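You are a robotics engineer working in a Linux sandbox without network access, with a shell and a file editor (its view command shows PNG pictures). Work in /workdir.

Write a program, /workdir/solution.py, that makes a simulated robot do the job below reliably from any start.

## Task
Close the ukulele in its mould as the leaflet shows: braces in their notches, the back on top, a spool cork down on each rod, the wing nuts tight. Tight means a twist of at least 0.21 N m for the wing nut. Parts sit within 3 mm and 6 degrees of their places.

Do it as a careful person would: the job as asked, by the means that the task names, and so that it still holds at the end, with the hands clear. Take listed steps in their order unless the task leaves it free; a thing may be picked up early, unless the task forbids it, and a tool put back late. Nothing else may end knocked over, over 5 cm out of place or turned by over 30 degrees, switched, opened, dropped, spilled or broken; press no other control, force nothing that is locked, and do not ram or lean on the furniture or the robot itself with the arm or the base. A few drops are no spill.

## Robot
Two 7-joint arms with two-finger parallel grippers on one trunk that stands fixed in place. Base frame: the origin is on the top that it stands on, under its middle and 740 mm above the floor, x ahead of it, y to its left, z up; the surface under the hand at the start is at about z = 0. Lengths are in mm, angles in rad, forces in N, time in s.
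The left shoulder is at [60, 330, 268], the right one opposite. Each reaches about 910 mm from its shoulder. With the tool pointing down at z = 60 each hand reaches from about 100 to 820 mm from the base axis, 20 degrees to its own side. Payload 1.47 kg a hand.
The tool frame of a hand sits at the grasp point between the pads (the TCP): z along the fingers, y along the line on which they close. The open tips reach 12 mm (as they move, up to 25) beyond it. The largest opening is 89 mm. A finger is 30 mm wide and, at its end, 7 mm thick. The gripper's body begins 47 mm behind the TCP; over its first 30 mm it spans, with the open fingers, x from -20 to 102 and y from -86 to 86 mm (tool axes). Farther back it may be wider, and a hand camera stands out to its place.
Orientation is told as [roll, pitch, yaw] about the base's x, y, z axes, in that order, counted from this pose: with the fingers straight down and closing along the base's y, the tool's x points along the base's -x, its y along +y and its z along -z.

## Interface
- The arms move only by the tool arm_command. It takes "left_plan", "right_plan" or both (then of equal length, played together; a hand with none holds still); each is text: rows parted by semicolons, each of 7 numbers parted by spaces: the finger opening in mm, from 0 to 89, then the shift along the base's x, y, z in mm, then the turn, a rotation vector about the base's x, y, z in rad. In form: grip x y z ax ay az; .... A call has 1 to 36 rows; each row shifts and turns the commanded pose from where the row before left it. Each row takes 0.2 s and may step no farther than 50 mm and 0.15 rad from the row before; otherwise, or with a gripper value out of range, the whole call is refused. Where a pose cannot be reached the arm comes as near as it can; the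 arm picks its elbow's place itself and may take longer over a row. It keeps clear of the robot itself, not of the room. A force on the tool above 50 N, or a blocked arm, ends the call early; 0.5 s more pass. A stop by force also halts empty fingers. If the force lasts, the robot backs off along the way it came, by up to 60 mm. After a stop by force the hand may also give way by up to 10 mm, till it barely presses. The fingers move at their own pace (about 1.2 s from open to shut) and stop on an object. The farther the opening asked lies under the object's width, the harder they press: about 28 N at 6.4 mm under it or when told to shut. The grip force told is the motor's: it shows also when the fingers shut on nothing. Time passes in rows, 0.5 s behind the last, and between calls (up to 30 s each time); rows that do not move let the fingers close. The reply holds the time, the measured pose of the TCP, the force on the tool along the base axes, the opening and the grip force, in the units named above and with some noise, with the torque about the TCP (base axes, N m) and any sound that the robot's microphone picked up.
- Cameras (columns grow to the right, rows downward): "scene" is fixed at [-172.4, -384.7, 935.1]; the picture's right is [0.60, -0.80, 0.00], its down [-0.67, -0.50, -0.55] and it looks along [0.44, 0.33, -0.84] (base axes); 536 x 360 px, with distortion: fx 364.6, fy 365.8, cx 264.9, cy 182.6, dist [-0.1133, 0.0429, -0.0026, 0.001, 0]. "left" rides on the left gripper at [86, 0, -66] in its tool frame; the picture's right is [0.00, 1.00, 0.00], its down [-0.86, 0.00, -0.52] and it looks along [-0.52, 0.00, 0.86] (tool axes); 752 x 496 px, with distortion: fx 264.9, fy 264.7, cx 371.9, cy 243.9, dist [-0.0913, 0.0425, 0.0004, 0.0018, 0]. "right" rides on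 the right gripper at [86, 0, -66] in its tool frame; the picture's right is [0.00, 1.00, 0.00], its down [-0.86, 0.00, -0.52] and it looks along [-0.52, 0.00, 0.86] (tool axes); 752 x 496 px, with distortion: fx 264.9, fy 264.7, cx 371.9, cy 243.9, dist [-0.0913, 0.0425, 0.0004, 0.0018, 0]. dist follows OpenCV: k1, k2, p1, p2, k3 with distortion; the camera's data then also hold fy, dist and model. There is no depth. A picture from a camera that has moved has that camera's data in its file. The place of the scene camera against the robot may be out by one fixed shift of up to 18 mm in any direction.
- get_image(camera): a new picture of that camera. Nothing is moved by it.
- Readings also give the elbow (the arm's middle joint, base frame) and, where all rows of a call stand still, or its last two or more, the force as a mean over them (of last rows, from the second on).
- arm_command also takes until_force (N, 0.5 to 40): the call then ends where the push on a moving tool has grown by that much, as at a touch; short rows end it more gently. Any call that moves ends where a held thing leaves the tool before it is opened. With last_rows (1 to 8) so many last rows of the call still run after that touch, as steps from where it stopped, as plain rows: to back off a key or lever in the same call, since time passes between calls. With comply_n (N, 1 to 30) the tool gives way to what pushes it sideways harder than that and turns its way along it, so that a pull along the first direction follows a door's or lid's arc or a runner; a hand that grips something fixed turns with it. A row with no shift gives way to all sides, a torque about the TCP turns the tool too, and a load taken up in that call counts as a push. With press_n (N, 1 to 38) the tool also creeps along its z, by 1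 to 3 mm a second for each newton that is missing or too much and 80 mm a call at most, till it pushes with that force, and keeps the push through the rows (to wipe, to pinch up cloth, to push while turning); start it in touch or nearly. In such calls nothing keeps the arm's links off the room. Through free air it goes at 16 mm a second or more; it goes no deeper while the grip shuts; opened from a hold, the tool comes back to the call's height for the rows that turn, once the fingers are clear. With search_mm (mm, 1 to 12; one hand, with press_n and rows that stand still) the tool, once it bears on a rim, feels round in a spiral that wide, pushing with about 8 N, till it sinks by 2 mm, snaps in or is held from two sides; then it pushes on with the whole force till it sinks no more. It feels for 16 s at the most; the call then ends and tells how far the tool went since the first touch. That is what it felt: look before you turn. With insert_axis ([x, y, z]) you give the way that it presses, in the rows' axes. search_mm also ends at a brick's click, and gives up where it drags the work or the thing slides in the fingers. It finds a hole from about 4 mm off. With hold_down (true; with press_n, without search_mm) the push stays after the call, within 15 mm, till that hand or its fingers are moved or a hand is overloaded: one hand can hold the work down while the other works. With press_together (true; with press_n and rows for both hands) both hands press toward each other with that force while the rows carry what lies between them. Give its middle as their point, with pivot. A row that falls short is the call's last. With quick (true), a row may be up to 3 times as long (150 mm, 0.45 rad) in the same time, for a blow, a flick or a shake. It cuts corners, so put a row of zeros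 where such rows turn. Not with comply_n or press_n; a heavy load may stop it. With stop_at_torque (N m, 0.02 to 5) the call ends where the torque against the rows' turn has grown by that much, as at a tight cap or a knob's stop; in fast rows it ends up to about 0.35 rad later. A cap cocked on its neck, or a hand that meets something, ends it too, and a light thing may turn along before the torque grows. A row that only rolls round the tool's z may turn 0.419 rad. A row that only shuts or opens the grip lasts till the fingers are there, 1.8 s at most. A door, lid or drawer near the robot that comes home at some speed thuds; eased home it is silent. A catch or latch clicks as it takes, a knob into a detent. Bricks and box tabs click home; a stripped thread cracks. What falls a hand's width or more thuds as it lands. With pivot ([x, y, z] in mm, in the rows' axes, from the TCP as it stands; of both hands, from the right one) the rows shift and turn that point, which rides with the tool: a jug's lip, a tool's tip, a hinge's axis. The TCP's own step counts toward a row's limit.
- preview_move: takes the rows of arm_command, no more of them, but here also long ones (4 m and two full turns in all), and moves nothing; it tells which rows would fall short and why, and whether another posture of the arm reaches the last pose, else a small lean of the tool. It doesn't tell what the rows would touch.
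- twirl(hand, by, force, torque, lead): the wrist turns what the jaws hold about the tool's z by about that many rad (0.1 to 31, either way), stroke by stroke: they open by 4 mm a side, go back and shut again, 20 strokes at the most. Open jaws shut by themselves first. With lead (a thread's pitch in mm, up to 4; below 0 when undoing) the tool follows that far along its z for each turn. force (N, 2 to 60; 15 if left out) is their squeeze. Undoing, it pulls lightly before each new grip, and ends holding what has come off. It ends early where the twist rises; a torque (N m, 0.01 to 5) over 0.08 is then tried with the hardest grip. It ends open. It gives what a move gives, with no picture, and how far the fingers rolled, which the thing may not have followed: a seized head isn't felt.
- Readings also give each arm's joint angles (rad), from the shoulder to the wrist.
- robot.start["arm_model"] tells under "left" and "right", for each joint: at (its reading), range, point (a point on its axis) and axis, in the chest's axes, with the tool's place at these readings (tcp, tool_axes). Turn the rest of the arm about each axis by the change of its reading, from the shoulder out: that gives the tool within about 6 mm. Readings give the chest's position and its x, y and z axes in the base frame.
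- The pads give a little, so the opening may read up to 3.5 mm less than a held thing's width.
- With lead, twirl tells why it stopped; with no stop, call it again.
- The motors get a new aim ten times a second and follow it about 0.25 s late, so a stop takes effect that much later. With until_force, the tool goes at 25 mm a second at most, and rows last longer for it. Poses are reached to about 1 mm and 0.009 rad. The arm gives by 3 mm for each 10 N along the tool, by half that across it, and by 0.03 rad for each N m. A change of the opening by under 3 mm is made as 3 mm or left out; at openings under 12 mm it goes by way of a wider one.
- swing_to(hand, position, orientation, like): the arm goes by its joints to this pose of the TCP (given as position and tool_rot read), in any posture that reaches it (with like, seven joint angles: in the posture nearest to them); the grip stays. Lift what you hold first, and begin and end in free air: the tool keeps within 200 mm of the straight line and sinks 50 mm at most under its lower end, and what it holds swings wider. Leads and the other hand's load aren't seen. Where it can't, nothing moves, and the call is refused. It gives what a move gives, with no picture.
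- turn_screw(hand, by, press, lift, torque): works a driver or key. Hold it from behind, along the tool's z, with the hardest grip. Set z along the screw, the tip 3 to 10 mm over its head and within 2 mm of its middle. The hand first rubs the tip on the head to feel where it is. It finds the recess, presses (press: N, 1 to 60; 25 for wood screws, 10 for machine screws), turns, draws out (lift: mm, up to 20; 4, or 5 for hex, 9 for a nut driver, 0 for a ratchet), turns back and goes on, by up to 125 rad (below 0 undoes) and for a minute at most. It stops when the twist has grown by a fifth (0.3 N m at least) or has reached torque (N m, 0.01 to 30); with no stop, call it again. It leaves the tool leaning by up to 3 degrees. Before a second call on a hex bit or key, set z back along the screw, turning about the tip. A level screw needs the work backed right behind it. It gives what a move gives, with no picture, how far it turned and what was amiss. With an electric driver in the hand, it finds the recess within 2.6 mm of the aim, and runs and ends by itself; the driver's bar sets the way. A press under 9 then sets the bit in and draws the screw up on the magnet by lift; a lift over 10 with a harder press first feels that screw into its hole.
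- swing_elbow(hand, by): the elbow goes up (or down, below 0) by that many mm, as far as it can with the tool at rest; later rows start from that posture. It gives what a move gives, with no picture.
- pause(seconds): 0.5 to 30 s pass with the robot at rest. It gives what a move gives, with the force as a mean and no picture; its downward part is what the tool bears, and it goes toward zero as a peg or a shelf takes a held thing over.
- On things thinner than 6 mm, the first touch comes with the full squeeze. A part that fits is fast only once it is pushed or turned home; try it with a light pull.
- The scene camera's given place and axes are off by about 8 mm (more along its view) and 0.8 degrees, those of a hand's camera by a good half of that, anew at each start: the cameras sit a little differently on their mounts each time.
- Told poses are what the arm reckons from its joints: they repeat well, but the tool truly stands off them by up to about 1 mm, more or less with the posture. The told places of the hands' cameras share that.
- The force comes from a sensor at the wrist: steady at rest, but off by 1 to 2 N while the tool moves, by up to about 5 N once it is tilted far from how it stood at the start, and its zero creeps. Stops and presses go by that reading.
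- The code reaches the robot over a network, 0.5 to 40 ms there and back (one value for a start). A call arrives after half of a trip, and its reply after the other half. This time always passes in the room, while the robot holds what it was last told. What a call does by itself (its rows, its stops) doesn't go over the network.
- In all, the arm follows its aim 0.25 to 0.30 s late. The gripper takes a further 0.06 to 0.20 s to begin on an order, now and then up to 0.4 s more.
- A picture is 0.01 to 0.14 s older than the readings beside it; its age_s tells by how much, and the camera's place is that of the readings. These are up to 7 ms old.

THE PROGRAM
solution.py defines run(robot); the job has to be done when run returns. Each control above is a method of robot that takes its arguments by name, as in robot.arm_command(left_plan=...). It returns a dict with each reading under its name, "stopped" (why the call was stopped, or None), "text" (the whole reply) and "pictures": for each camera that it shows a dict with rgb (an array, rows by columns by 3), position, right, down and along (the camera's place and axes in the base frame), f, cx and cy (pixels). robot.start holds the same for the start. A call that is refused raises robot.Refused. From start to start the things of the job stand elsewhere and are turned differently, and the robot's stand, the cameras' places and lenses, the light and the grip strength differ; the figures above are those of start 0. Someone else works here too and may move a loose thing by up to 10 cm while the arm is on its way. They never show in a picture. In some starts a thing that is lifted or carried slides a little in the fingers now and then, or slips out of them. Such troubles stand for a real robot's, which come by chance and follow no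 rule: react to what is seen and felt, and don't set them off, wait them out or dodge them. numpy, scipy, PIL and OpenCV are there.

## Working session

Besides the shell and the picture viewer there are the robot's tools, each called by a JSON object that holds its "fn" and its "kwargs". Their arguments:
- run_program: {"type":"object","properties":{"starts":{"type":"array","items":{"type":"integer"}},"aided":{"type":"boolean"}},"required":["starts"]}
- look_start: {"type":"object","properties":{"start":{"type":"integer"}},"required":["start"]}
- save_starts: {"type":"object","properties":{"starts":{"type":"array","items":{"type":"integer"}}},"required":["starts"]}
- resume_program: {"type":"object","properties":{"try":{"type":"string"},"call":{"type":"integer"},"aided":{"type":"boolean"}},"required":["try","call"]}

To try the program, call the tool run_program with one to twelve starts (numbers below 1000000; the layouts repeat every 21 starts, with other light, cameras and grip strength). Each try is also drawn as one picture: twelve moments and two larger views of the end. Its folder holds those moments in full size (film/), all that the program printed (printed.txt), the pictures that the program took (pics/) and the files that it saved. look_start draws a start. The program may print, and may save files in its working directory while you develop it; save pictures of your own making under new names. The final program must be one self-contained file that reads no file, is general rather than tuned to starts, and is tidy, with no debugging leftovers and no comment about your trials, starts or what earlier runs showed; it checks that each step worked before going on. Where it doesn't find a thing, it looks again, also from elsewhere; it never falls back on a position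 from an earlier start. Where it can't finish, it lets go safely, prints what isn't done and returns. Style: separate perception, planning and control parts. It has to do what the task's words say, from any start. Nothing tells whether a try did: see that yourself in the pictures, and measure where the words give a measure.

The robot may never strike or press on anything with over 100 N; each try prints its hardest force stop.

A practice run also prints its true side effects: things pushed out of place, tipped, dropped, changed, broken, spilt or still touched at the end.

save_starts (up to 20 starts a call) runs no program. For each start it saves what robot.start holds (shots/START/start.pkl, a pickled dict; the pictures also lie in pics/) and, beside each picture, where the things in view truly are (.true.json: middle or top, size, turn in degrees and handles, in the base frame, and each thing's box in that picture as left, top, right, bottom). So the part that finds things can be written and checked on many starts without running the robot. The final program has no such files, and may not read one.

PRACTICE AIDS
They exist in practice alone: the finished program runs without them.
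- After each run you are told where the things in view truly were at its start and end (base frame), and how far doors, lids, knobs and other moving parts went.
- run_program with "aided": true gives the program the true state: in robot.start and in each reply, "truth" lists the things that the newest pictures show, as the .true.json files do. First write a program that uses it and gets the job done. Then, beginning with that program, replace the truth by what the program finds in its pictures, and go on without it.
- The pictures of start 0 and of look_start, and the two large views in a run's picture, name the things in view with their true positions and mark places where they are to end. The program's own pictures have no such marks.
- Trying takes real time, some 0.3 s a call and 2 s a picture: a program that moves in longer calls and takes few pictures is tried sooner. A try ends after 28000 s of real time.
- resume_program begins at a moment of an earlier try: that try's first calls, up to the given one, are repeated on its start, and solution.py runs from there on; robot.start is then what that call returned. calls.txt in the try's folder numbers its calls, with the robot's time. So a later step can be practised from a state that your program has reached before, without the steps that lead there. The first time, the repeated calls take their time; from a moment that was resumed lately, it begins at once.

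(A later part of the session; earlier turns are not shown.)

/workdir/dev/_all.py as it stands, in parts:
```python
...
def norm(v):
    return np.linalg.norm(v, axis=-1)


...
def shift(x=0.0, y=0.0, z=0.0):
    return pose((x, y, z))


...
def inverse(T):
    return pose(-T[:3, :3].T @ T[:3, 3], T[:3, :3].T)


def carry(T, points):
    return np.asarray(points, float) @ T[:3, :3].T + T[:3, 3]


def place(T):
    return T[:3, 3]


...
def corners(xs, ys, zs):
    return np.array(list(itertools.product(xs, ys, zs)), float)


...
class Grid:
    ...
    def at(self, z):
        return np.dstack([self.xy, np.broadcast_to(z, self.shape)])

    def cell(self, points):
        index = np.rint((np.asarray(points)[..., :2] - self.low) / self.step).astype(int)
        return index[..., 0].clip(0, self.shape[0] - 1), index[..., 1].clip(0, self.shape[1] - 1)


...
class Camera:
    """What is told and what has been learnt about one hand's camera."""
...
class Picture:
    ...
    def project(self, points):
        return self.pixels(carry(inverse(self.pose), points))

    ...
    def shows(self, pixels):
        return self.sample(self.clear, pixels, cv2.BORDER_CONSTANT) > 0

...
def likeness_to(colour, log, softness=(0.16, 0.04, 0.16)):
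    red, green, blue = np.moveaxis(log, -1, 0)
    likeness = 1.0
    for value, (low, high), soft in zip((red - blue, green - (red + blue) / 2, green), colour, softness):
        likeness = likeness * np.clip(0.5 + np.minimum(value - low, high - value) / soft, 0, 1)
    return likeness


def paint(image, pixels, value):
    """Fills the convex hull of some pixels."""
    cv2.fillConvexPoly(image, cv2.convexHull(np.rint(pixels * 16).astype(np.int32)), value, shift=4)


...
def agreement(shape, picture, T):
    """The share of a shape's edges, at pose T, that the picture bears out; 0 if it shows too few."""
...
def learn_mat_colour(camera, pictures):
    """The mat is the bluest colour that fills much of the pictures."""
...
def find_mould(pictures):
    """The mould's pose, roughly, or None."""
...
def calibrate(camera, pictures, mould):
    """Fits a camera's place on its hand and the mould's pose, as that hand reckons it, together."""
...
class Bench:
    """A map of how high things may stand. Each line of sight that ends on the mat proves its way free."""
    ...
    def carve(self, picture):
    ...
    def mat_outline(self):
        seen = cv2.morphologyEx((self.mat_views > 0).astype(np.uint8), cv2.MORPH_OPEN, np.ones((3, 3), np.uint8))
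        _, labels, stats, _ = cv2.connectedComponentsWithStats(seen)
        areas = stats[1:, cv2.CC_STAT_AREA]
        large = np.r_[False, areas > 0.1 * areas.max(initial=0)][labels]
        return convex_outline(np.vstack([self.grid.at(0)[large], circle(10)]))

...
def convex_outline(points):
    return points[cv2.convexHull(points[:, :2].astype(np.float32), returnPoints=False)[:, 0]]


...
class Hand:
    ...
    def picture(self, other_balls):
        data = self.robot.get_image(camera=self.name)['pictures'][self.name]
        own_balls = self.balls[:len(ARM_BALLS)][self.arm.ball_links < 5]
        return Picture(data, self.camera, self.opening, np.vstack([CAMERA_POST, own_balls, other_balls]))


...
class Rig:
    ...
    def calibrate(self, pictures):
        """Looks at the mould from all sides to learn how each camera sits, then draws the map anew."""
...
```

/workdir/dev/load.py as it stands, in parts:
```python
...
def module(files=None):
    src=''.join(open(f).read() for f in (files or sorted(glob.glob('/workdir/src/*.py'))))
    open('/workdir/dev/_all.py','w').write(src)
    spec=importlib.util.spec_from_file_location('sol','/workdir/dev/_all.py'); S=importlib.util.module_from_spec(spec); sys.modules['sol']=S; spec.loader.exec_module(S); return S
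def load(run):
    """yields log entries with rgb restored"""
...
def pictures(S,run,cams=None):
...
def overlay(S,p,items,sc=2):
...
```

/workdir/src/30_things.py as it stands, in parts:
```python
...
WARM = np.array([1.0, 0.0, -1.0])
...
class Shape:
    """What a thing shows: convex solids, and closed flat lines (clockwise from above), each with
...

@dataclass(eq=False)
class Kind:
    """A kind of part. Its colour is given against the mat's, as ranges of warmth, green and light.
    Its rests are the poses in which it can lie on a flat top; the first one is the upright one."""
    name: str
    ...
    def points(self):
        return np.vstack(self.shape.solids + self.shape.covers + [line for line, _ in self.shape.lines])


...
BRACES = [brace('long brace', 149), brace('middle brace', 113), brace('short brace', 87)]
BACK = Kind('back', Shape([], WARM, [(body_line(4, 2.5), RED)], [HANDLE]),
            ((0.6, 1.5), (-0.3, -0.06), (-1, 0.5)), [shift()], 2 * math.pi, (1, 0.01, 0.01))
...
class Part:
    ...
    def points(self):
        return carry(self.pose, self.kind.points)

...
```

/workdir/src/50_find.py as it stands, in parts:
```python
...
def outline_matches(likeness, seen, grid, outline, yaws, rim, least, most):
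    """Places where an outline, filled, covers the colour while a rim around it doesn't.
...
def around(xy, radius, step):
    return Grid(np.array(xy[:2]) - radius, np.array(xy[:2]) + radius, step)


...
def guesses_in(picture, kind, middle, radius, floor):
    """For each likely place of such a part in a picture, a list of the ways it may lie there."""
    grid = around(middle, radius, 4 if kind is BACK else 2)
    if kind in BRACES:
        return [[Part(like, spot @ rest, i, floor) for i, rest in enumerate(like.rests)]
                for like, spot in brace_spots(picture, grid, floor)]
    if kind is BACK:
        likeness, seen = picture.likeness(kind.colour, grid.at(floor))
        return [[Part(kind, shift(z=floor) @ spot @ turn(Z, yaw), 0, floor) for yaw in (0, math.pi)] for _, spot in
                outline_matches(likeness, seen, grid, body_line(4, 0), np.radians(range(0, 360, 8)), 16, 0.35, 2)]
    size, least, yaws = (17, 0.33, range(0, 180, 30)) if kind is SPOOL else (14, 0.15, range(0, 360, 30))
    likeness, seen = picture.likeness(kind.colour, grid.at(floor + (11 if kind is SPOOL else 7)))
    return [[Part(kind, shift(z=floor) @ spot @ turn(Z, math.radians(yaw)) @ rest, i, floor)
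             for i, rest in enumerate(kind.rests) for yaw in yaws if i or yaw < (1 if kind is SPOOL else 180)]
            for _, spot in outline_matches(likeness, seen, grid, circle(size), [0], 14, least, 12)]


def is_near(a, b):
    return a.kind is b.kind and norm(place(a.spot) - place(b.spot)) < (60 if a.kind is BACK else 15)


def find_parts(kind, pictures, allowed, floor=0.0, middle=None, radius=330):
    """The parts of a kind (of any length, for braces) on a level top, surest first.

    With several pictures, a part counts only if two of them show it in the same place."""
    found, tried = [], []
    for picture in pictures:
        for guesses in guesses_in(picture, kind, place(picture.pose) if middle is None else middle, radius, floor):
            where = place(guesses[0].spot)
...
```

{"fn": "run_program", "kwargs": {"starts": [34,35,36,37,38,39,40,41,42], "aided": true}}

```text
start 34: the program ran to its end; ended at 110 s after 55 calls; force stops 0; side effects: none; picture: runs/011_start34/film.png
truly, at the start (base frame, mm): middle brace middle [98.0, 210.0, 7.0], turned 90.0 degrees; short brace middle [104.0, 113.0, 7.0], turned 155.0 degrees; long brace middle [184.0, -19.0, 10.0], turned -159.0 degrees; ukulele back middle [362.0, 304.0, 13.0], turned -179.0 degrees; clamp spool middle [451.0, -159.0, 9.0], turned -168.0 degrees; clamp spool middle [115.0, -79.0, 9.0], turned -113.0 degrees; clamp spool middle [174.0, -250.0, 9.0], turned -114.0 degrees; clamp spool middle [265.0, -218.0, 9.0], turned -137.0 degrees; clamp spool middle [349.0, -198.0, 9.0], turned 137.0 degrees; wing nut middle [427.0, -222.0, 7.0], turned -134.0 degrees; wing nut middle [569.0, -216.0, 7.0], turned 2.0 degrees; wing nut middle [517.0, -234.0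, 7.0], turned 29.0 degrees; wing nut middle [404.0, -274.0, 7.0], turned -90.0 degrees; rectifier valve middle [418.0, -339.0, 57.0], turned -90.0 degrees; power valve middle [333.0, -339.0, 49.0], turned -90.0 degrees; small valve middle [418.0, -393.0, 43.0], turned -90.0 degrees
truly, at the end (base frame, mm): middle brace middle [98.0, 210.0, 7.0], turned 90.0 degrees; short brace middle [104.0, 113.0, 7.0], turned 155.0 degrees; long brace middle [184.0, -19.0, 10.0], turned -159.0 degrees; ukulele back middle [362.0, 304.0, 13.0], turned -179.0 degrees; clamp spool middle [451.0, -159.0, 9.0], turned -168.0 degrees; clamp spool middle [115.0, -79.0, 9.0], turned -113.0 degrees; clamp spool middle [174.0, -250.0, 9.0], turned -114.0 degrees; clamp spool middle [265.0, -218.0, 9.0], turned -137.0 degrees; clamp spool middle [349.0, -198.0, 9.0], turned 137.0 degrees; wing nut middle [427.0, -222.0, 7.0], turned -134.0 degrees; wing nut middle [100.0, 13.0, 7.0], turned -3.0 degrees; wing nut middle [569.0, -216.0, 7.0], turned 2.0 degrees; wing nut middle [517.0, -234.0, 7.0], turned 29.0 degrees; wing nut middle [404.0, -274.0, 7.0], turned -90.0 degrees; brace rest middle [198.0, 48.0, 4.0], turned -90.0 degrees; ukulele leaflet middle [617.0, 40.0, 133.0], turned -90.0 degrees
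22 68.9 110.2 [array([358. ,  40.1,   0. ]), array([358.2,  39.5,   0. ])]
real s 120 cpu 10

start 35: the program ran to its end; ended at 96 s after 49 calls; force stops 0; side effects: none; picture: runs/011_start35/film.png
truly, at the start (base frame, mm): middle brace middle [85.0, 635.0, 7.0], turned 133.0 degrees; short brace middle [231.0, 684.0, 4.0], turned -153.0 degrees; long brace middle [170.0, 538.0, 10.0], turned 75.0 degrees; ukulele back middle [378.0, 758.0, 13.0], turned -180.0 degrees; clamp spool middle [103.0, 443.0, 9.0], turned -121.0 degrees; clamp spool middle [450.0, 208.0, 9.0], turned -112.0 degrees; clamp spool middle [316.0, 241.0, 9.0], turned -156.0 degrees; clamp spool middle [590.0, 199.0, 9.0], turned -158.0 degrees; wing nut middle [287.0, 318.0, 7.0], turned 45.0 degrees; wing nut middle [245.0, 224.0, 7.0], turned -30.0 degrees; wing nut middle [409.0, 286.0, 7.0], turned 21.0 degrees; wing nut middle [484.0, 490.0, 7.0], turned -101.0 degrees; wing nut middle [138.0, 384.0, 7.0], turned 125.0 degrees; amplifier leaflet middle [617.0, -160.0, 133.0], turned -90.0 degrees; small valve middle [418.0, 57.0, 43.0], turned -90.0 degrees; rectifier valve middle [418.0, 111.0, 57.0], turned -90.0 degrees
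truly, at the end (base frame, mm): middle brace middle [85.0, 635.0, 7.0], turned 133.0 degrees; short brace middle [231.0, 684.0, 4.0], turned -153.0 degrees; long brace middle [170.0, 538.0, 10.0], turned 75.0 degrees; ukulele back middle [378.0, 758.0, 13.0], turned -180.0 degrees; clamp spool middle [103.0, 443.0, 9.0], turned -121.0 degrees; clamp spool middle [64.0, 220.0, 9.0], turned 106.0 degrees; clamp spool middle [450.0, 208.0, 9.0], turned -112.0 degrees; clamp spool middle [316.0, 241.0, 9.0], turned -156.0 degrees; clamp spool middle [590.0, 199.0, 9.0], turned -158.0 degrees; wing nut middle [287.0, 318.0, 7.0], turned 45.0 degrees; wing nut middle [245.0, 224.0, 7.0], turned -30.0 degrees; wing nut middle [409.0, 286.0, 7.0], turned 21.0 degrees; wing nut middle [484.0, 490.0, 7.0], turned -101.0 degrees; wing nut middle [138.0, 384.0, 7.0], turned 125.0 degrees; brace rest middle [198.0, 498.0, 4.0], turned -90.0 degrees; power valve middle [333.0, 111.0, 49.0], turned -90.0 degrees
22 56.6 96.1 [array([357.3, 490.8,   0. ]), array([357.3, 489.5,   0. ])]
real s 110 cpu 10

start 36: the program ran to its end; ended at 109 s after 54 calls; force stops 0; side effects: none; picture: runs/011_start36/film.png
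truly, at the start (base frame, mm): middle brace middle [88.0, -140.0, 7.0], turned -172.0 degrees; short brace middle [51.0, 200.0, 7.0], turned 63.0 degrees; long brace middle [164.0, -162.0, 11.0], turned -166.0 degrees; ukulele back middle [328.0, 258.0, 13.0], turned -180.0 degrees; clamp spool middle [177.0, -303.0, 9.0], turned -16.0 degrees; clamp spool middle [338.0, -234.0, 9.0], turned 119.0 degrees; clamp spool middle [5.0, -219.0, 9.0], turned 120.0 degrees; clamp spool middle [272.0, -252.0, 9.0], turned -14.0 degrees; clamp spool middle [456.0, -276.0, 9.0], turned -25.0 degrees; wing nut middle [94.0, -50.0, 7.0], turned 175.0 degrees; wing nut middle [218.0, -181.0, 7.0], turned 52.0 degrees; wing nut middle [523.0, -345.0, 7.0], turned 144.0 degrees; wing nut middle [621.0, -253.0, 7.0], turned 156.0 degrees; wing nut middle [244.0, -314.0, 7.0], turned 85.0 degrees; rectifier valve middle [368.0, -389.0, 57.0], turned -90.0 degrees; power valve middle [283.0, -389.0, 49.0], turned -90.0 degrees
truly, at the end (base frame, mm): middle brace middle [88.0, -140.0, 7.0], turned -172.0 degrees; short brace middle [51.0, 200.0, 7.0], turned 63.0 degrees; long brace middle [164.0, -162.0, 11.0], turned -166.0 degrees; ukulele back middle [328.0, 258.0, 13.0], turned -180.0 degrees; clamp spool middle [177.0, -303.0, 9.0], turned -16.0 degrees; clamp spool middle [338.0, -234.0, 9.0], turned 119.0 degrees; clamp spool middle [5.0, -219.0, 9.0], turned 120.0 degrees; clamp spool middle [272.0, -252.0, 9.0], turned -14.0 degrees; clamp spool middle [456.0, -276.0, 9.0], turned -25.0 degrees; wing nut middle [94.0, -50.0, 7.0], turned 175.0 degrees; wing nut middle [218.0, -181.0, 7.0], turned 52.0 degrees; wing nut middle [523.0, -345.0, 7.0], turned 144.0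 degrees; wing nut middle [244.0, -314.0, 7.0], turned 85.0 degrees; brace rest middle [159.0, -13.0, 4.0], turned -93.0 degrees; ukulele leaflet middle [567.0, -10.0, 133.0], turned -90.0 degrees; power valve middle [198.0, -389.0, 49.0], turned -90.0 degrees
22 72.2 109.1 [array([309.2,  -9.2,   0. ]), array([309.3,  -8.9,   0. ])]
real s 161 cpu 10

start 37: the program ran to its end; ended at 95 s after 47 calls; force stops 0; side effects: none; picture: runs/011_start37/film.png
truly, at the start (base frame, mm): middle brace middle [278.0, -49.0, 7.0], turned 99.0 degrees; short brace middle [175.0, 326.0, 9.0], turned -145.0 degrees; long brace middle [124.0, 60.0, 7.0], turned -173.0 degrees; ukulele back middle [363.0, 393.0, 13.0], turned -178.0 degrees; clamp spool middle [19.0, -146.0, 9.0], turned -163.0 degrees; clamp spool middle [404.0, -77.0, 9.0], turned -13.0 degrees; clamp spool middle [393.0, -149.0, 9.0], turned -158.0 degrees; clamp spool middle [487.0, -151.0, 9.0], turned -172.0 degrees; clamp spool middle [526.0, -224.0, 9.0], turned 142.0 degrees; wing nut middle [111.0, 181.0, 7.0], turned 142.0 degrees; wing nut middle [102.0, -50.0, 7.0], turned -10.0 degrees; wing nut middle [496.0, 52.0, 7.0], turned 82.0 degrees; wing nut middle [208.0, -96.0, 7.0], turned 133.0 degrees; wing nut middle [627.0, -151.0, 7.0], turned -17.0 degrees; rectifier valve middle [418.0, -239.0, 57.0], turned -90.0 degrees; power valve middle [333.0, -239.0, 49.0], turned -90.0 degrees
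truly, at the end (base frame, mm): middle brace middle [278.0, -49.0, 7.0], turned 99.0 degrees; short brace middle [175.0, 326.0, 9.0], turned -145.0 degrees; long brace middle [124.0, 60.0, 7.0], turned -173.0 degrees; ukulele back middle [363.0, 393.0, 13.0], turned -178.0 degrees; clamp spool middle [19.0, -146.0, 9.0], turned -163.0 degrees; clamp spool middle [404.0, -77.0, 9.0], turned -13.0 degrees; clamp spool middle [393.0, -149.0, 9.0], turned -158.0 degrees; clamp spool middle [487.0, -151.0, 9.0], turned -172.0 degrees; clamp spool middle [526.0, -224.0, 9.0], turned 142.0 degrees; wing nut middle [111.0, 181.0, 7.0], turned 142.0 degrees; wing nut middle [102.0, -50.0, 7.0], turned -10.0 degrees; wing nut middle [496.0, 52.0, 7.0], turned 82.0 degrees; wing nut middle [208.0, -96.0, 7.0], turned 133.0 degrees; brace rest middle [198.0, 148.0, 4.0], turned -90.0 degrees; ukulele leaflet middle [617.0, 140.0, 133.0], turned -90.0 degrees; power valve middle [248.0, -239.0, 49.0], turned -90.0 degrees
22 57.1 95.4 [array([357.9, 139.3,   0. ]), array([356.9, 138.4,   0. ])]
real s 152 cpu 9

start 38: the program ran to its end; ended at 92 s after 52 calls; force stops 0; side effects: none; picture: runs/011_start38/film.png
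truly, at the start (base frame, mm): middle brace middle [159.0, 585.0, 7.0], turned -5.0 degrees; short brace middle [142.0, 759.0, 7.0], turned -170.0 degrees; long brace middle [32.0, 432.0, 7.0], turned -68.0 degrees; ukulele back middle [370.0, 783.0, 13.0], turned 174.0 degrees; clamp spool middle [99.0, 531.0, 9.0], turned -55.0 degrees; clamp spool middle [320.0, 280.0, 9.0], turned -29.0 degrees; clamp spool middle [667.0, 270.0, 9.0], turned -19.0 degrees; clamp spool middle [480.0, 252.0, 9.0], turned 69.0 degrees; clamp spool middle [575.0, 224.0, 9.0], turned -149.0 degrees; wing nut middle [118.0, 170.0, 7.0], turned 128.0 degrees; wing nut middle [266.0, 348.0, 7.0], turned 48.0 degrees; wing nut middle [215.0, 238.0, 7.0], turned -135.0 degrees; wing nut middle [504.0, 152.0, 7.0], turned 66.0 degrees; wing nut middle [412.0, 313.0, 7.0], turned -107.0 degrees; small valve middle [333.0, 107.0, 43.0], turned -90.0 degrees; power valve middle [333.0, 161.0, 49.0], turned -90.0 degrees
truly, at the end (base frame, mm): middle brace middle [159.0, 585.0, 7.0], turned -5.0 degrees; short brace middle [142.0, 759.0, 7.0], turned -170.0 degrees; long brace middle [32.0, 432.0, 7.0], turned -68.0 degrees; ukulele back middle [370.0, 783.0, 13.0], turned 174.0 degrees; clamp spool middle [99.0, 531.0, 9.0], turned -55.0 degrees; clamp spool middle [320.0, 280.0, 9.0], turned -29.0 degrees; clamp spool middle [667.0, 270.0, 9.0], turned -19.0 degrees; clamp spool middle [480.0, 252.0, 9.0], turned 69.0 degrees; wing nut middle [118.0, 170.0, 7.0], turned 128.0 degrees; wing nut middle [266.0, 348.0, 7.0], turned 48.0 degrees; wing nut middle [215.0, 238.0, 7.0], turned -135.0 degrees; wing nut middle [504.0, 152.0, 7.0], turned 66.0 degrees; wing nut middle [412.0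, 313.0, 7.0], turned -107.0 degrees; brace rest middle [198.0, 548.0, 4.0], turned -90.0 degrees; power valve middle [333.0, 161.0, 49.0], turned -90.0 degrees; power valve middle [248.0, 161.0, 49.0], turned -90.0 degrees
22 54.0 91.8 [array([358.6, 540.4,   0. ]), array([358.1, 539.1,   0. ])]
real s 111 cpu 11

start 39: the program ran to its end; ended at 93 s after 48 calls; force stops 0; side effects: none; picture: runs/011_start39/film.png
truly, at the start (base frame, mm): middle brace middle [132.0, 164.0, 7.0], turned 31.0 degrees; short brace middle [173.0, -84.0, 10.0], turned -89.0 degrees; long brace middle [237.0, 60.0, 7.0], turned -4.0 degrees; ukulele back middle [369.0, 335.0, 13.0], turned 172.0 degrees; clamp spool middle [213.0, -217.0, 9.0], turned -48.0 degrees; clamp spool middle [352.0, -189.0, 9.0], turned 48.0 degrees; clamp spool middle [517.0, -241.0, 9.0], turned -71.0 degrees; wing nut middle [480.0, -83.0, 7.0], turned 102.0 degrees; wing nut middle [106.0, 83.0, 7.0], turned 26.0 degrees; wing nut middle [565.0, -310.0, 7.0], turned -127.0 degrees; wing nut middle [267.0, -151.0, 7.0], turned -76.0 degrees; wing nut middle [485.0, -157.0, 7.0], turned -140.0 degrees; ukulele leaflet middle [617.0, 40.0, 133.0], turned -90.0 degrees; rectifier valve middle [418.0, -339.0, 57.0], turned -90.0 degrees; power valve middle [333.0, -339.0, 49.0], turned -90.0 degrees; power valve middle [248.0, -339.0, 49.0], turned -90.0 degrees
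truly, at the end (base frame, mm): middle brace middle [132.0, 164.0, 7.0], turned 31.0 degrees; short brace middle [173.0, -84.0, 10.0], turned -89.0 degrees; long brace middle [237.0, 60.0, 7.0], turned -4.0 degrees; ukulele back middle [369.0, 335.0, 13.0], turned 172.0 degrees; clamp spool middle [213.0, -217.0, 9.0], turned -48.0 degrees; clamp spool middle [78.0, -90.0, 9.0], turned -27.0 degrees; clamp spool middle [352.0, -189.0, 9.0], turned 48.0 degrees; clamp spool middle [109.0, -193.0, 9.0], turned -40.0 degrees; clamp spool middle [517.0, -241.0, 9.0], turned -71.0 degrees; wing nut middle [480.0, -83.0, 7.0], turned 102.0 degrees; wing nut middle [106.0, 83.0, 7.0], turned 26.0 degrees; wing nut middle [565.0, -310.0, 7.0], turned -127.0 degrees; wing nut middle [267.0, -151.0, 7.0], turned -76.0 degrees; wing nut middle [485.0, -157.0, 7.0], turned -140.0 degrees; brace rest middle [198.0, 47.0, 4.0], turned -90.0 degrees; ukulele leaflet middle [617.0, 40.0, 133.0], turned -90.0 degrees
22 55.3 92.8 [array([357.8,  40.1,   0. ]), array([358.8,  41.1,   0. ])]
real s 95 cpu 9

start 40: the program ran to its end; ended at 94 s after 47 calls; force stops 0; side effects: none; picture: runs/011_start40/film.png
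truly, at the start (base frame, mm): middle brace middle [170.0, 110.0, 4.0], turned -3.0 degrees; short brace middle [467.0, 397.0, 7.0], turned -11.0 degrees; long brace middle [114.0, 122.0, 7.0], turned 169.0 degrees; ukulele back middle [324.0, 426.0, 13.0], turned 84.0 degrees; clamp spool middle [327.0, -52.0, 9.0], turned -162.0 degrees; clamp spool middle [103.0, -181.0, 9.0], turned 84.0 degrees; clamp spool middle [398.0, -68.0, 9.0], turned 112.0 degrees; clamp spool middle [97.0, -55.0, 9.0], turned 133.0 degrees; clamp spool middle [595.0, -117.0, 9.0], turned 89.0 degrees; wing nut middle [154.0, -108.0, 7.0], turned -99.0 degrees; wing nut middle [437.0, -143.0, 7.0], turned 118.0 degrees; wing nut middle [469.0, -82.0, 7.0], turned 113.0 degrees; wing nut middle [347.0, -114.0, 7.0], turned 77.0 degrees; wing nut middle [529.0, -145.0, 7.0], turned -142.0 degrees; ukulele leaflet middle [615.0, 147.0, 133.0], turned -90.0 degrees; power valve middle [333.0, -239.0, 49.0], turned -90.0 degrees
truly, at the end (base frame, mm): middle brace middle [170.0, 110.0, 4.0], turned -3.0 degrees; short brace middle [467.0, 397.0, 7.0], turned -11.0 degrees; long brace middle [114.0, 122.0, 7.0], turned 169.0 degrees; ukulele back middle [324.0, 426.0, 13.0], turned 84.0 degrees; clamp spool middle [327.0, -52.0, 9.0], turned -162.0 degrees; clamp spool middle [103.0, -181.0, 9.0], turned 84.0 degrees; clamp spool middle [398.0, -68.0, 9.0], turned 112.0 degrees; clamp spool middle [97.0, -55.0, 9.0], turned 133.0 degrees; clamp spool middle [595.0, -117.0, 9.0], turned 89.0 degrees; wing nut middle [154.0, -108.0, 7.0], turned -99.0 degrees; wing nut middle [437.0, -143.0, 7.0], turned 118.0 degrees; wing nut middle [469.0, -82.0, 7.0], turned 113.0 degrees; wing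 nut middle [347.0, -114.0, 7.0], turned 77.0 degrees; wing nut middle [529.0, -145.0, 7.0], turned -142.0 degrees; brace rest middle [198.0, 148.0, 4.0], turned -90.0 degrees; ukulele leaflet middle [615.0, 147.0, 133.0], turned -90.0 degrees
22 56.0 94.1 [array([358. , 139.8,   0. ]), array([358.2, 138.9,   0. ])]
real s 152 cpu 9

start 41: the program ran to its end; ended at 101 s after 52 calls; force stops 0; side effects: none; picture: runs/011_start41/film.png
truly, at the start (base frame, mm): middle brace middle [213.0, -94.0, 10.0], turned 39.0 degrees; short brace middle [129.0, 245.0, 7.0], turned 26.0 degrees; long brace middle [105.0, 30.0, 7.0], turned 32.0 degrees; ukulele back middle [362.0, 292.0, 13.0], turned -172.0 degrees; clamp spool middle [234.0, -220.0, 9.0], turned 177.0 degrees; clamp spool middle [593.0, -270.0, 9.0], turned 12.0 degrees; clamp spool middle [459.0, -161.0, 9.0], turned 41.0 degrees; clamp spool middle [541.0, -351.0, 9.0], turned -30.0 degrees; clamp spool middle [528.0, -224.0, 9.0], turned 171.0 degrees; wing nut middle [120.0, -112.0, 7.0], turned 98.0 degrees; wing nut middle [368.0, -248.0, 7.0], turned -70.0 degrees; wing nut middle [38.0, -99.0, 7.0], turned -32.0 degrees; wing nut middle [140.0, -230.0, 7.0], turned 105.0 degrees; wing nut middle [484.0, 1.0, 7.0], turned 79.0 degrees; rectifier valve middle [418.0, -339.0, 57.0], turned -90.0 degrees; power valve middle [333.0, -339.0, 49.0], turned -90.0 degrees
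truly, at the end (base frame, mm): middle brace middle [213.0, -94.0, 10.0], turned 39.0 degrees; short brace middle [129.0, 245.0, 7.0], turned 26.0 degrees; long brace middle [105.0, 30.0, 7.0], turned 32.0 degrees; ukulele back middle [362.0, 292.0, 13.0], turned -172.0 degrees; clamp spool middle [234.0, -220.0, 9.0], turned 177.0 degrees; clamp spool middle [593.0, -270.0, 9.0], turned 12.0 degrees; clamp spool middle [459.0, -161.0, 9.0], turned 41.0 degrees; clamp spool middle [541.0, -351.0, 9.0], turned -30.0 degrees; clamp spool middle [528.0, -224.0, 9.0], turned 171.0 degrees; wing nut middle [120.0, -112.0, 7.0], turned 98.0 degrees; wing nut middle [368.0, -248.0, 7.0], turned -70.0 degrees; wing nut middle [38.0, -99.0, 7.0], turned -32.0 degrees; wing nut middle [140.0, -230.0, 7.0], turned 105.0 degrees; wing nut middle [484.0, 1.0, 7.0], turned 79.0 degrees; brace rest middle [198.0, 48.0, 4.0], turned -90.0 degrees; ukulele leaflet middle [615.0, 57.0, 133.0], turned -89.0 degrees
22 60.3 101.3 [array([358.3,  40. ,   0. ]), array([357.8,  39.9,   0. ])]
real s 116 cpu 9

start 42: the program ran to its end; ended at 103 s after 50 calls; force stops 0; side effects: none; picture: runs/011_start42/film.png
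truly, at the start (base frame, mm): middle brace middle [67.0, -102.0, 7.0], turned 156.0 degrees; short brace middle [80.0, 180.0, 7.0], turned -18.0 degrees; long brace middle [105.0, 88.0, 9.0], turned 94.0 degrees; ukulele back middle [325.0, 328.0, 13.0], turned 176.0 degrees; clamp spool middle [330.0, -85.0, 9.0], turned -157.0 degrees; clamp spool middle [-17.0, -84.0, 9.0], turned -76.0 degrees; clamp spool middle [551.0, -240.0, 9.0], turned 87.0 degrees; clamp spool middle [248.0, -218.0, 9.0], turned -149.0 degrees; clamp spool middle [393.0, -136.0, 9.0], turned -100.0 degrees; wing nut middle [256.0, -139.0, 7.0], turned 50.0 degrees; wing nut middle [199.0, -119.0, 7.0], turned -173.0 degrees; wing nut middle [54.0, -220.0, 7.0], turned 164.0 degrees; wing nut middle [590.0, -121.0, 7.0], turned -38.0 degrees; wing nut middle [373.0, -206.0, 7.0], turned 66.0 degrees; rectifier valve middle [368.0, -289.0, 57.0], turned -90.0 degrees; power valve middle [283.0, -289.0, 49.0], turned -90.0 degrees
truly, at the end (base frame, mm): middle brace middle [67.0, -102.0, 7.0], turned 156.0 degrees; short brace middle [80.0, 180.0, 7.0], turned -18.0 degrees; long brace middle [105.0, 88.0, 9.0], turned 94.0 degrees; ukulele back middle [325.0, 328.0, 13.0], turned 176.0 degrees; clamp spool middle [330.0, -85.0, 9.0], turned -157.0 degrees; clamp spool middle [-17.0, -84.0, 9.0], turned -76.0 degrees; clamp spool middle [248.0, -218.0, 9.0], turned -149.0 degrees; clamp spool middle [393.0, -136.0, 9.0], turned -100.0 degrees; wing nut middle [256.0, -139.0, 7.0], turned 50.0 degrees; wing nut middle [199.0, -119.0, 7.0], turned -173.0 degrees; wing nut middle [54.0, -220.0, 7.0], turned 164.0 degrees; wing nut middle [373.0, -206.0, 7.0], turned 66.0 degrees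; brace rest middle [148.0, 98.0, 4.0], turned -90.0 degrees; ukulele leaflet middle [566.0, 127.0, 133.0], turned -89.0 degrees; power valve middle [198.0, -289.0, 49.0], turned -90.0 degrees; power valve middle [283.0, -289.0, 49.0], turned -90.0 degrees
22 63.9 103.0 [array([307.5,  90.2,   0. ]), array([306.5,  90.4,   0. ])]
real s 158 cpu 10
```

```bash
cd /workdir; cat > dev/sv.py <<'E'
"""survey replay: prep(n) -> cams, pictures, moulds, truth (cached calibration)"""
import sys,time; sys.path.insert(0,'dev')
from load import *
S=module()
def runof(n): return glob.glob(f'/workdir/runs/01[01]_start{n}')[0].split('/')[-1]
def alltruth(run):
    T={}
    for name,kw,r,t in pickle.load(open(f'/workdir/runs/{run}/log.pkl','rb')):
        for x in r.get('truth') or []:
            if not any(k[0]==x['name'] and np.linalg.norm(np.subtract(k[1],x['centre']))<3 for k in T): T[(x['name'],tuple(x['centre']))]=x
    return list(T.values())
def prep(n):
    run=runof(n); f=f'/workdir/v/cal{n}.pkl'; st=pickle.load(open(f'/workdir/runs/{run}/log.pkl','rb'))[0][2]
    if os.path.exists(f):
        c,M=pickle.load(open(f,'rb')); cams={h:S.Camera(*v) for h,v in c.items()}; cams,P=pictures(S,run,cams)
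    else:
        cams,P=pictures(S,run); M={}
        for h in cams: S.learn_mat_colour(cams[h],[p for p in P if p.s['cam']==h])
        m=S.find_mould(P[:2])
        for h in cams: M[h]=S.calibrate(cams[h],[p for p in P if p.s['cam']==h],m)
        pickle.dump(({h:(c.mount,c.correction,c.mat_colour) for h,c in cams.items()},M),open(f,'wb'))
    return cams,P,M,alltruth(run)
def crops(P,xyz,k=4,r=70,sc=4,items=()):
    Q=sorted((p for p in P if p.shows(p.project(np.array([xyz],float)))[0]),key=lambda p:np.linalg.norm(S.place(p.pose)-xyz))[:k]; out=[]
    for p in Q:
        u,v=(p.project(np.array([xyz],float))[0]*sc).astype(int); im=overlay(S,p,items,sc); im=cv2.copyMakeBorder(im,r*sc,r*sc,r*sc,r*sc,cv2.BORDER_CONSTANT); out.append(im[v:v+2*r*sc,u:u+2*r*sc])
    while len(out)<k: out.append(np.zeros((2*r*sc,2*r*sc,3),np.uint8))
    return np.hstack(out)
E
python3 - <<'E'
import sys; sys.path.insert(0,'dev')
from sv import *
rows=[]
for n,x in((22,(240,24,9)),(39,(237,60,7))):
    cams,P,M,T=prep(n); rows.append(crops(P,x,3,75,4))
cv2.imwrite('v/a.png',np.vstack(rows))
E
```

```text
(no output)
```

View /workdir/v/a.png

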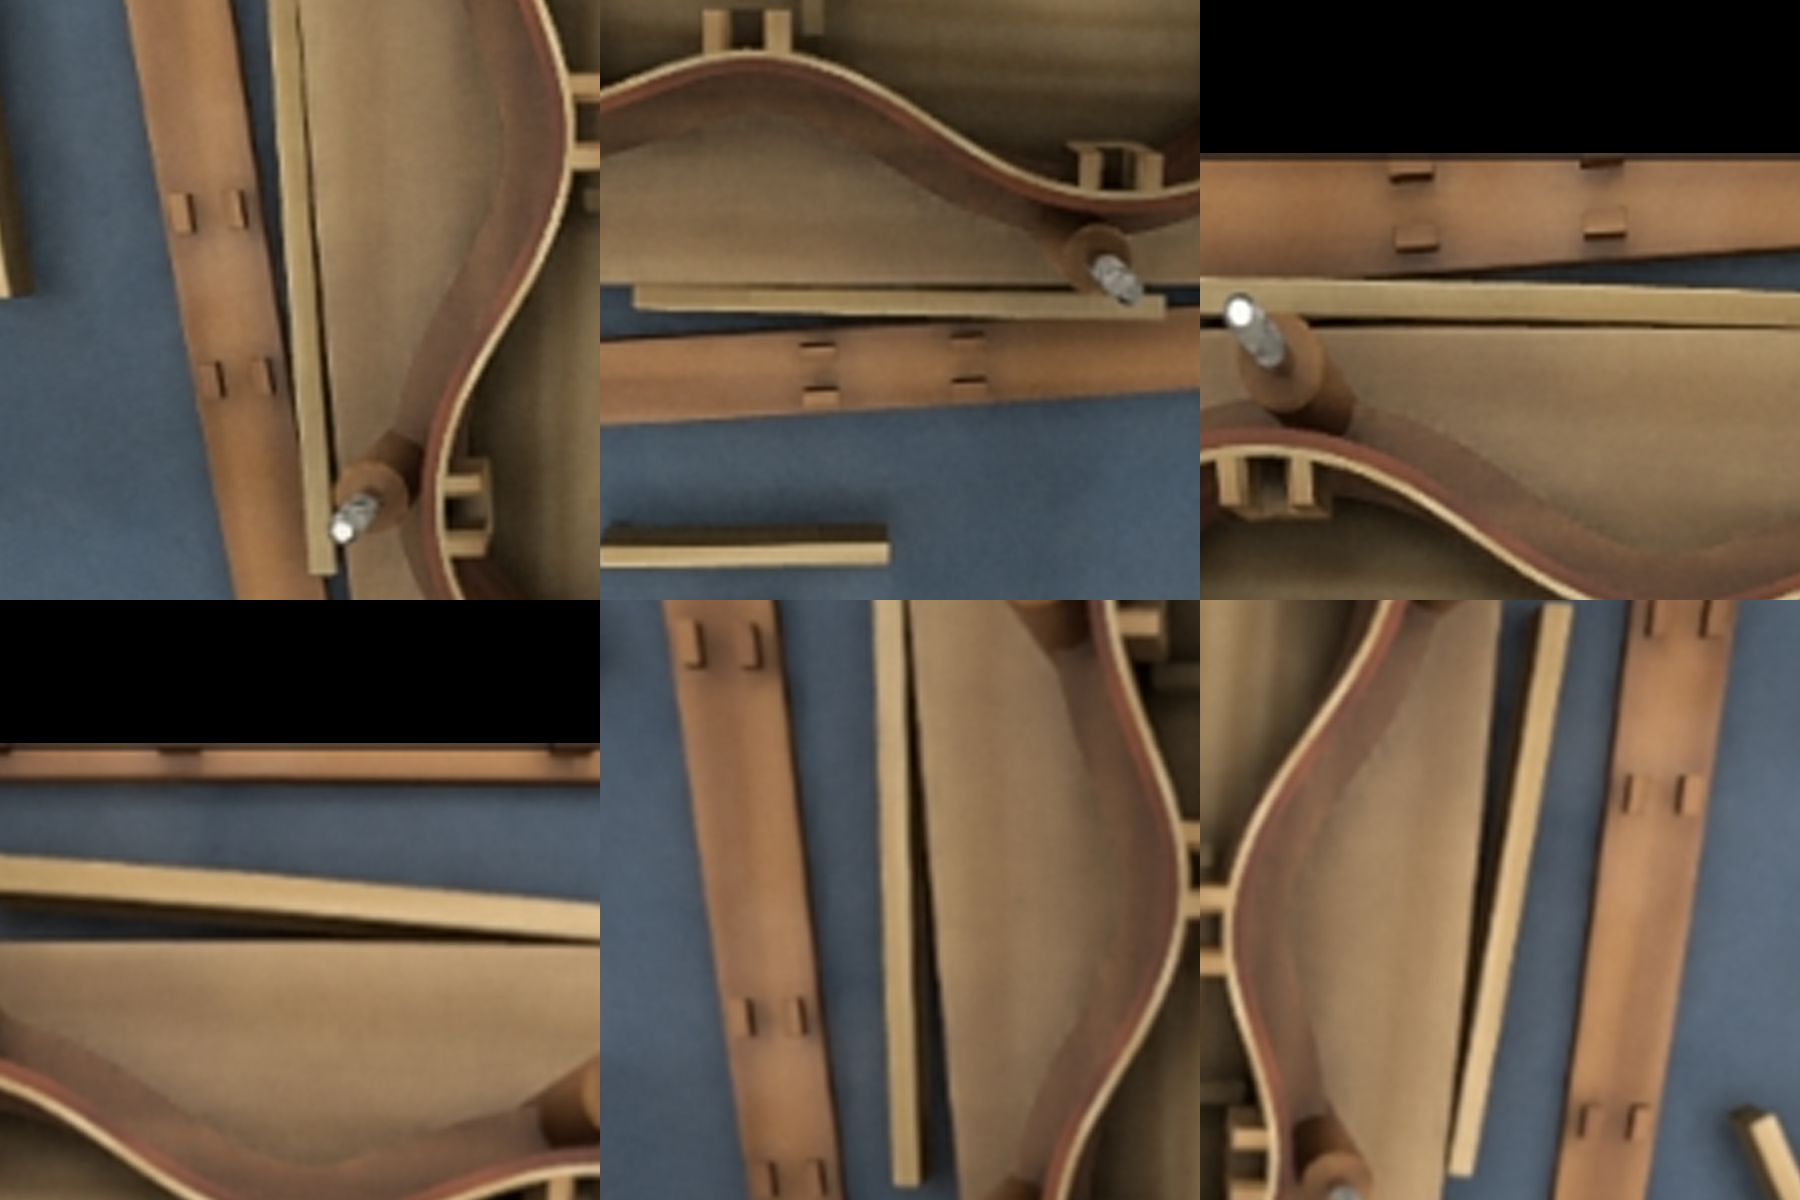

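```bash
cd /workdir; python3 - <<'E'
p='src/30_things.py'; s=open(p).read()
s=s.replace('''

@dataclass(eq=False)
class Part:''','''BRACE_REST = Kind('brace rest', Shape([corners((-207.5, 207.5), (-13, 13), (0, 4))], WARM, [],
                                      [corners((-190, 190), (-10.5, 10.5), (4, 8))]),
                  ((0.7, 1.4), (-0.06, 0.1), (-0.3, 0.7)), [shift()], math.pi, (0.5, 0.01, 0.005))


@dataclass(eq=False)
class Part:''')
open(p,'w').write(s)
p='src/50_find.py'; s=open(p).read()
s=s.replace('''    grid = around(middle, radius, 4 if kind is BACK else 2)
''','''    grid = around(middle, radius, 4 if kind in (BACK, BRACE_REST) else 2)
''')
s=s.replace('''    size, least, yaws =''','''    if kind is BRACE_REST:
        likeness, seen = picture.likeness(kind.colour, grid.at(floor))
        return [[Part(kind, spot)] for _, spot in outline_matches(
            likeness, seen, grid, convex_outline(kind.points), np.radians(range(0, 180, 3)), 14, 0.35, 1)]
    size, least, yaws =''')
s=s.replace('''def is_near(a, b):
    return a.kind is b.kind and norm(place(a.spot) - place(b.spot)) < (60 if a.kind is BACK else 15)
''','''def is_near(a, b):
    return a.kind is b.kind and norm(place(a.spot) - place(b.spot)) < (60 if a.kind in (BACK, BRACE_REST) else 15)


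def colour_share(part, picture):
    """How much of what a part would cover in a picture has its colour."""
    mask = np.zeros_like(picture.clear)
    paint(mask, picture.project(part.points), 1)
    inside = picture.log[(cv2.erode(mask, np.ones((2, 2), np.uint8)) & picture.clear) > 0]
    return likeness_to(part.kind.colour, inside).mean() if len(inside) else 0.0
''')
open(p,'w').write(s)
E
cat > dev/d1.py <<'E'
import sys; sys.path.insert(0,'dev')
from sv import *
def match(parts,T):
    T=[t for t in T if any(k in t['name'] for k in('e brace','t brace','g brace','back','spool','wing','brace rest'))]; used=set(); out=[]
    for p in parts:
        c=(p.points.min(0)+p.points.max(0))/2 if p.kind is not S.NUT else S.carry(p.pose,(0,0,8.5))
        if p.kind is S.BACK: c=S.place(p.pose)
        d=[np.linalg.norm(c[:2]-t['centre'][:2]) if p.kind.name in t['name'] else 999 for t in T]; i=int(np.argmin(d))
        if d[i]>12 or i in used: out.append((p,c,None)); continue
        used.add(i); out.append((p,c,T[i]))
    return out,[t for i,t in enumerate(T) if i not in used]
if __name__=='__main__':
  for n in map(int,sys.argv[1:]):
    cams,P,M,T=prep(n); m=M['left']; t=time.time()
    B=S.Bench([np.array([60,330,268.]),np.array([60,-330,268.])],P[0].robot_balls)
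    for p in P: B.carve(p)
    mat=B.mask(B.mat_outline())
    def allowed(x): a=abs(S.carry(S.inverse(m),x)); return (a[0]>110 or a[1]>153) and a[1]<520 and mat[B.grid.cell(x)]
    parts=[]
    for k in(S.BRACE_REST,S.BRACES[0],S.BACK,S.SPOOL,S.NUT): parts+=S.find_parts(k,P,allowed)
    out,missed=match(parts,T); rows=[]
    for p,c,tr in out:
        V=sorted((q for q in P if q.shows(q.project(c[None]))[0]),key=lambda q:np.linalg.norm(S.place(q.pose)-c))[:5]
        rows.append((n,p.kind.name,c,p.rest,p.belief,np.array([S.colour_share(p,q) for q in V]),np.array([S.agreement(p.kind.shape,q,p.pose) for q in V]),tr,p.pose))
    pickle.dump((rows,missed),open(f'v/det{n}.pkl','wb')); print(n,round(time.time()-t),end='; ',flush=True)
E
cat > dev/d2.py <<'E'
import pickle,glob,numpy as np
np.set_printoptions(precision=2,suppress=True,linewidth=170)
R=[]
for f in sorted(glob.glob('v/det*.pkl')):
    rows,missed=pickle.load(open(f,'rb')); R+=rows
    for t in missed: print('MISSED',f[5:7],t['name'],t['centre'])
for k in sorted({r[1] for r in R}):
    good=[r for r in R if r[1]==k and r[7]]; bad=[r for r in R if r[1]==k and not r[7]]
    for name,G in(('real',good),('false',bad)):
        if G: print(k,name,len(G),'belief',np.percentile([r[4] for r in G],[0,10,50,90,100]),'colour',np.percentile([np.median(r[5]) for r in G],[0,10,50,90,100]),'agree',np.percentile([np.mean(r[6]) for r in G],[0,10,50,90,100]))
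    if good: d=np.array([r[2]-r[7]['centre'] for r in good]); print('    err mean',d.mean(0),'max',abs(d).max(0),'rests',np.bincount([r[3] for r in good]))
E
(python3 dev/d1.py $(seq 22 31) & python3 dev/d1.py $(seq 32 42); wait); echo; python3 dev/d2.py
```

```text
32 28; 22 32; 33 28; 23 27; 34 27; 24 29; 25 28; 35 32; 36 28; 26 33; 37 31; 27 29; 38 30; 28 29; 39 27; 29 30; 40 32; 30 31; 41 31; 31 29; 42 28; 
MISSED 25 brace rest [198.0, 148.0, 4.0]
MISSED 32 brace rest [171.0, 133.0, 4.0]
MISSED 38 brace rest [198.0, 548.0, 4.0]
MISSED 41 short brace [129.0, 245.0, 7.0]
back real 21 belief [0.83 0.88 0.99 1.   1.  ] colour [0.71 0.72 0.73 0.74 0.74] agree [0.74 0.77 0.89 0.99 1.  ]
back false 1 belief [0.57 0.57 0.57 0.57 0.57] colour [0.53 0.53 0.53 0.53 0.53] agree [0.41 0.41 0.41 0.41 0.41]
    err mean [ -0.34  -1.06 -13.68] max [ 2.23  3.23 15.06] rests [21]
brace rest real 18 belief [0.79 0.93 0.97 1.   1.  ] colour [0.73 0.75 0.77 0.84 0.88] agree [0.59 0.82 0.94 0.99 1.  ]
brace rest false 49 belief [0.56 0.63 0.82 0.9  0.96] colour [0.39 0.55 0.67 0.75 0.82] agree [0.32 0.4  0.75 0.85 0.91]
    err mean [-0.31 -0.64 -0.17] max [1.67 3.16 0.76] rests [18]
long brace real 21 belief [0.55 0.75 0.91 0.99 0.99] colour [0.38 0.4  0.56 0.75 0.82] agree [0.51 0.71 0.83 0.96 0.99]
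long brace false 81 belief [0.55 0.57 0.62 0.78 0.95] colour [0.15 0.21 0.45 0.68 0.75] agree [0.36 0.43 0.56 0.74 0.91]
    err mean [-0.44 -0.24 -1.05] max [5.91 2.2  9.61] rests [21]
middle brace real 21 belief [0.77 0.81 0.96 1.   1.  ] colour [0.31 0.38 0.44 0.73 0.85] agree [0.55 0.71 0.87 0.96 0.97]
middle brace false 24 belief [0.55 0.56 0.58 0.71 0.84] colour [0.18 0.27 0.37 0.5  0.64] agree [0.37 0.49 0.53 0.71 0.79]
    err mean [-1.31 -0.03 -2.52] max [4.92 3.88 8.81] rests [20  1]
short brace real 20 belief [0.73 0.81 0.93 0.99 0.99] colour [0.35 0.36 0.5  0.63 0.69] agree [0.65 0.71 0.88 0.96 0.98]
short brace false 51 belief [0.55 0.56 0.57 0.6  0.84] colour [0.11 0.32 0.44 0.57 0.74] agree [0.32 0.45 0.52 0.59 0.77]
    err mean [-0.97  0.34 -2.1 ] max [3.96 3.49 8.13] rests [19  1]
spool real 105 belief [0.74 0.8  0.88 0.93 0.97] colour [0.57 0.75 0.86 0.9  0.92] agree [0.67 0.76 0.84 0.91 0.95]
spool false 29 belief [0.55 0.56 0.58 0.63 0.77] colour [0.18 0.35 0.53 0.69 0.76] agree [0.29 0.3  0.43 0.5  0.77]
    err mean [-0.2   0.81  1.42] max [ 4.04 10.65  9.56] rests [94 11]
wing nut real 105 belief [0.63 0.79 0.91 0.96 0.99] colour [0.37 0.56 0.65 0.7  0.73] agree [0.38 0.7  0.86 0.93 0.98]
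wing nut false 1 belief [0.64 0.64 0.64 0.64 0.64] colour [0. 0. 0. 0. 0.] agree [0.53 0.53 0.53 0.53 0.53]
    err mean [-0.12  0.13 -0.52] max [2.71 2.65 1.6 ] rests [  2 103]
```

```bash
cd /workdir; python3 - <<'E'
import sys; sys.path.insert(0,'dev')
from sv import *
R=[]
for f in sorted(glob.glob('v/det*.pkl')): R+=pickle.load(open(f,'rb'))[0]
B=[r for r in R if r[7] and 'brace' in r[1] and 'rest' not in r[1]]
B.sort(key=lambda r:-np.linalg.norm(r[2]-r[7]['centre']))
for r in B[:10]: print(r[0],r[1],r[7]['centre'],r[2]-r[7]['centre'],r[3],round(r[4],2),'roll %.0f'%np.degrees(np.arcsin(r[8][2,1])))
for r in R:
    if not r[7] and 'brace' in r[1] and 'rest' not in r[1] and r[4]>.72: print('false',r[0],r[1],r[2].round(),r[3],round(r[4],2),np.median(r[5]).round(2))
rows=[]
for r in (B[0],B[1],B[3]):
    cams,P,M,T=prep(r[0]); k=[k for k in S.BRACES if k.name==r[1]][0]; rows.append(crops(P,r[2],4,56,4,[(k.shape,r[8])]))
cv2.imwrite('v/a.png',np.vstack(rows))
E
```

```text
37 long brace [124.0, 60.0, 7.0] [ 5.91 -1.32  9.61] 0 0.93 roll 5
23 middle brace [188.0, -74.0, 11.0] [-4.82 -3.42 -8.81] 0 0.77 roll -0
22 middle brace [110.0, 109.0, 7.0] [-4.92  2.13 -7.73] 0 1.0 roll 2
29 middle brace [225.0, -109.0, 9.0] [-2.62 -3.88 -8.03] 0 0.9 roll 4
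39 short brace [173.0, -84.0, 10.0] [-3.03 -2.74 -8.13] 0 0.82 roll -1
38 long brace [32.0, 432.0, 7.0] [5.57 1.14 6.6 ] 0 0.87 roll 1
23 short brace [176.0, 96.0, 11.0] [-3.96  1.07 -7.17] 0 0.86 roll 5
35 long brace [170.0, 538.0, 10.0] [ 3.67 -1.24  5.32] 0 0.82 roll -6
41 long brace [105.0, 30.0, 7.0] [-3.32 -0.51 -5.36] 0 0.99 roll 3
42 middle brace [67.0, -102.0, 7.0] [2.28 3.84 4.41] 0 0.81 roll 5
false 22 middle brace [241.  43.   9.] 0 0.84 0.61
false 22 short brace [241.  42.   9.] 0 0.81 0.63
false 24 long brace [127. 134.  10.] 0 0.8 0.3
false 25 long brace [69. 68.  3.] 0 0.95 0.34
false 26 long brace [525. 212.   7.] 0 0.86 0.21
false 26 short brace [108. 501.   6.] 0 0.84 0.7
false 26 long brace [290. 165.   7.] 0 0.77 0.33
false 28 long brace [211. 175.   5.] 0 0.72 0.35
false 29 long brace [216. -97.   1.] 0 0.81 0.38
false 30 long brace [124. 148.  10.] 0 0.91 0.42
false 30 long brace [ 53. 188.  -1.] 0 0.73 0.23
false 31 long brace [ 89. 172.   3.] 0 0.73 0.29
false 33 middle brace [249. 510.   7.] 0 0.81 0.34
false 33 long brace [104. 554.   6.] 0 0.75 0.44
false 34 long brace [ 79. 210.   7.] 0 0.72 0.42
false 36 long brace [  91. -158.    5.] 0 0.78 0.37
false 36 short brace [ 156. -132.    6.] 0 0.73 0.44
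false 36 middle brace [ 160. -145.    7.] 0 0.72 0.45
false 37 long brace [259. -48.  15.] 0 0.88 0.38
false 37 long brace [299. -43.  15.] 0 0.74 0.32
false 39 long brace [121. 181.   6.] 0 0.81 0.44
false 40 long brace [170. 126.   4.] 1 0.75 0.55
false 41 long brace [115. 273.   5.] 0 0.87 0.59
false 42 long brace [  56. -120.    2.] 0 0.77 0.56
```

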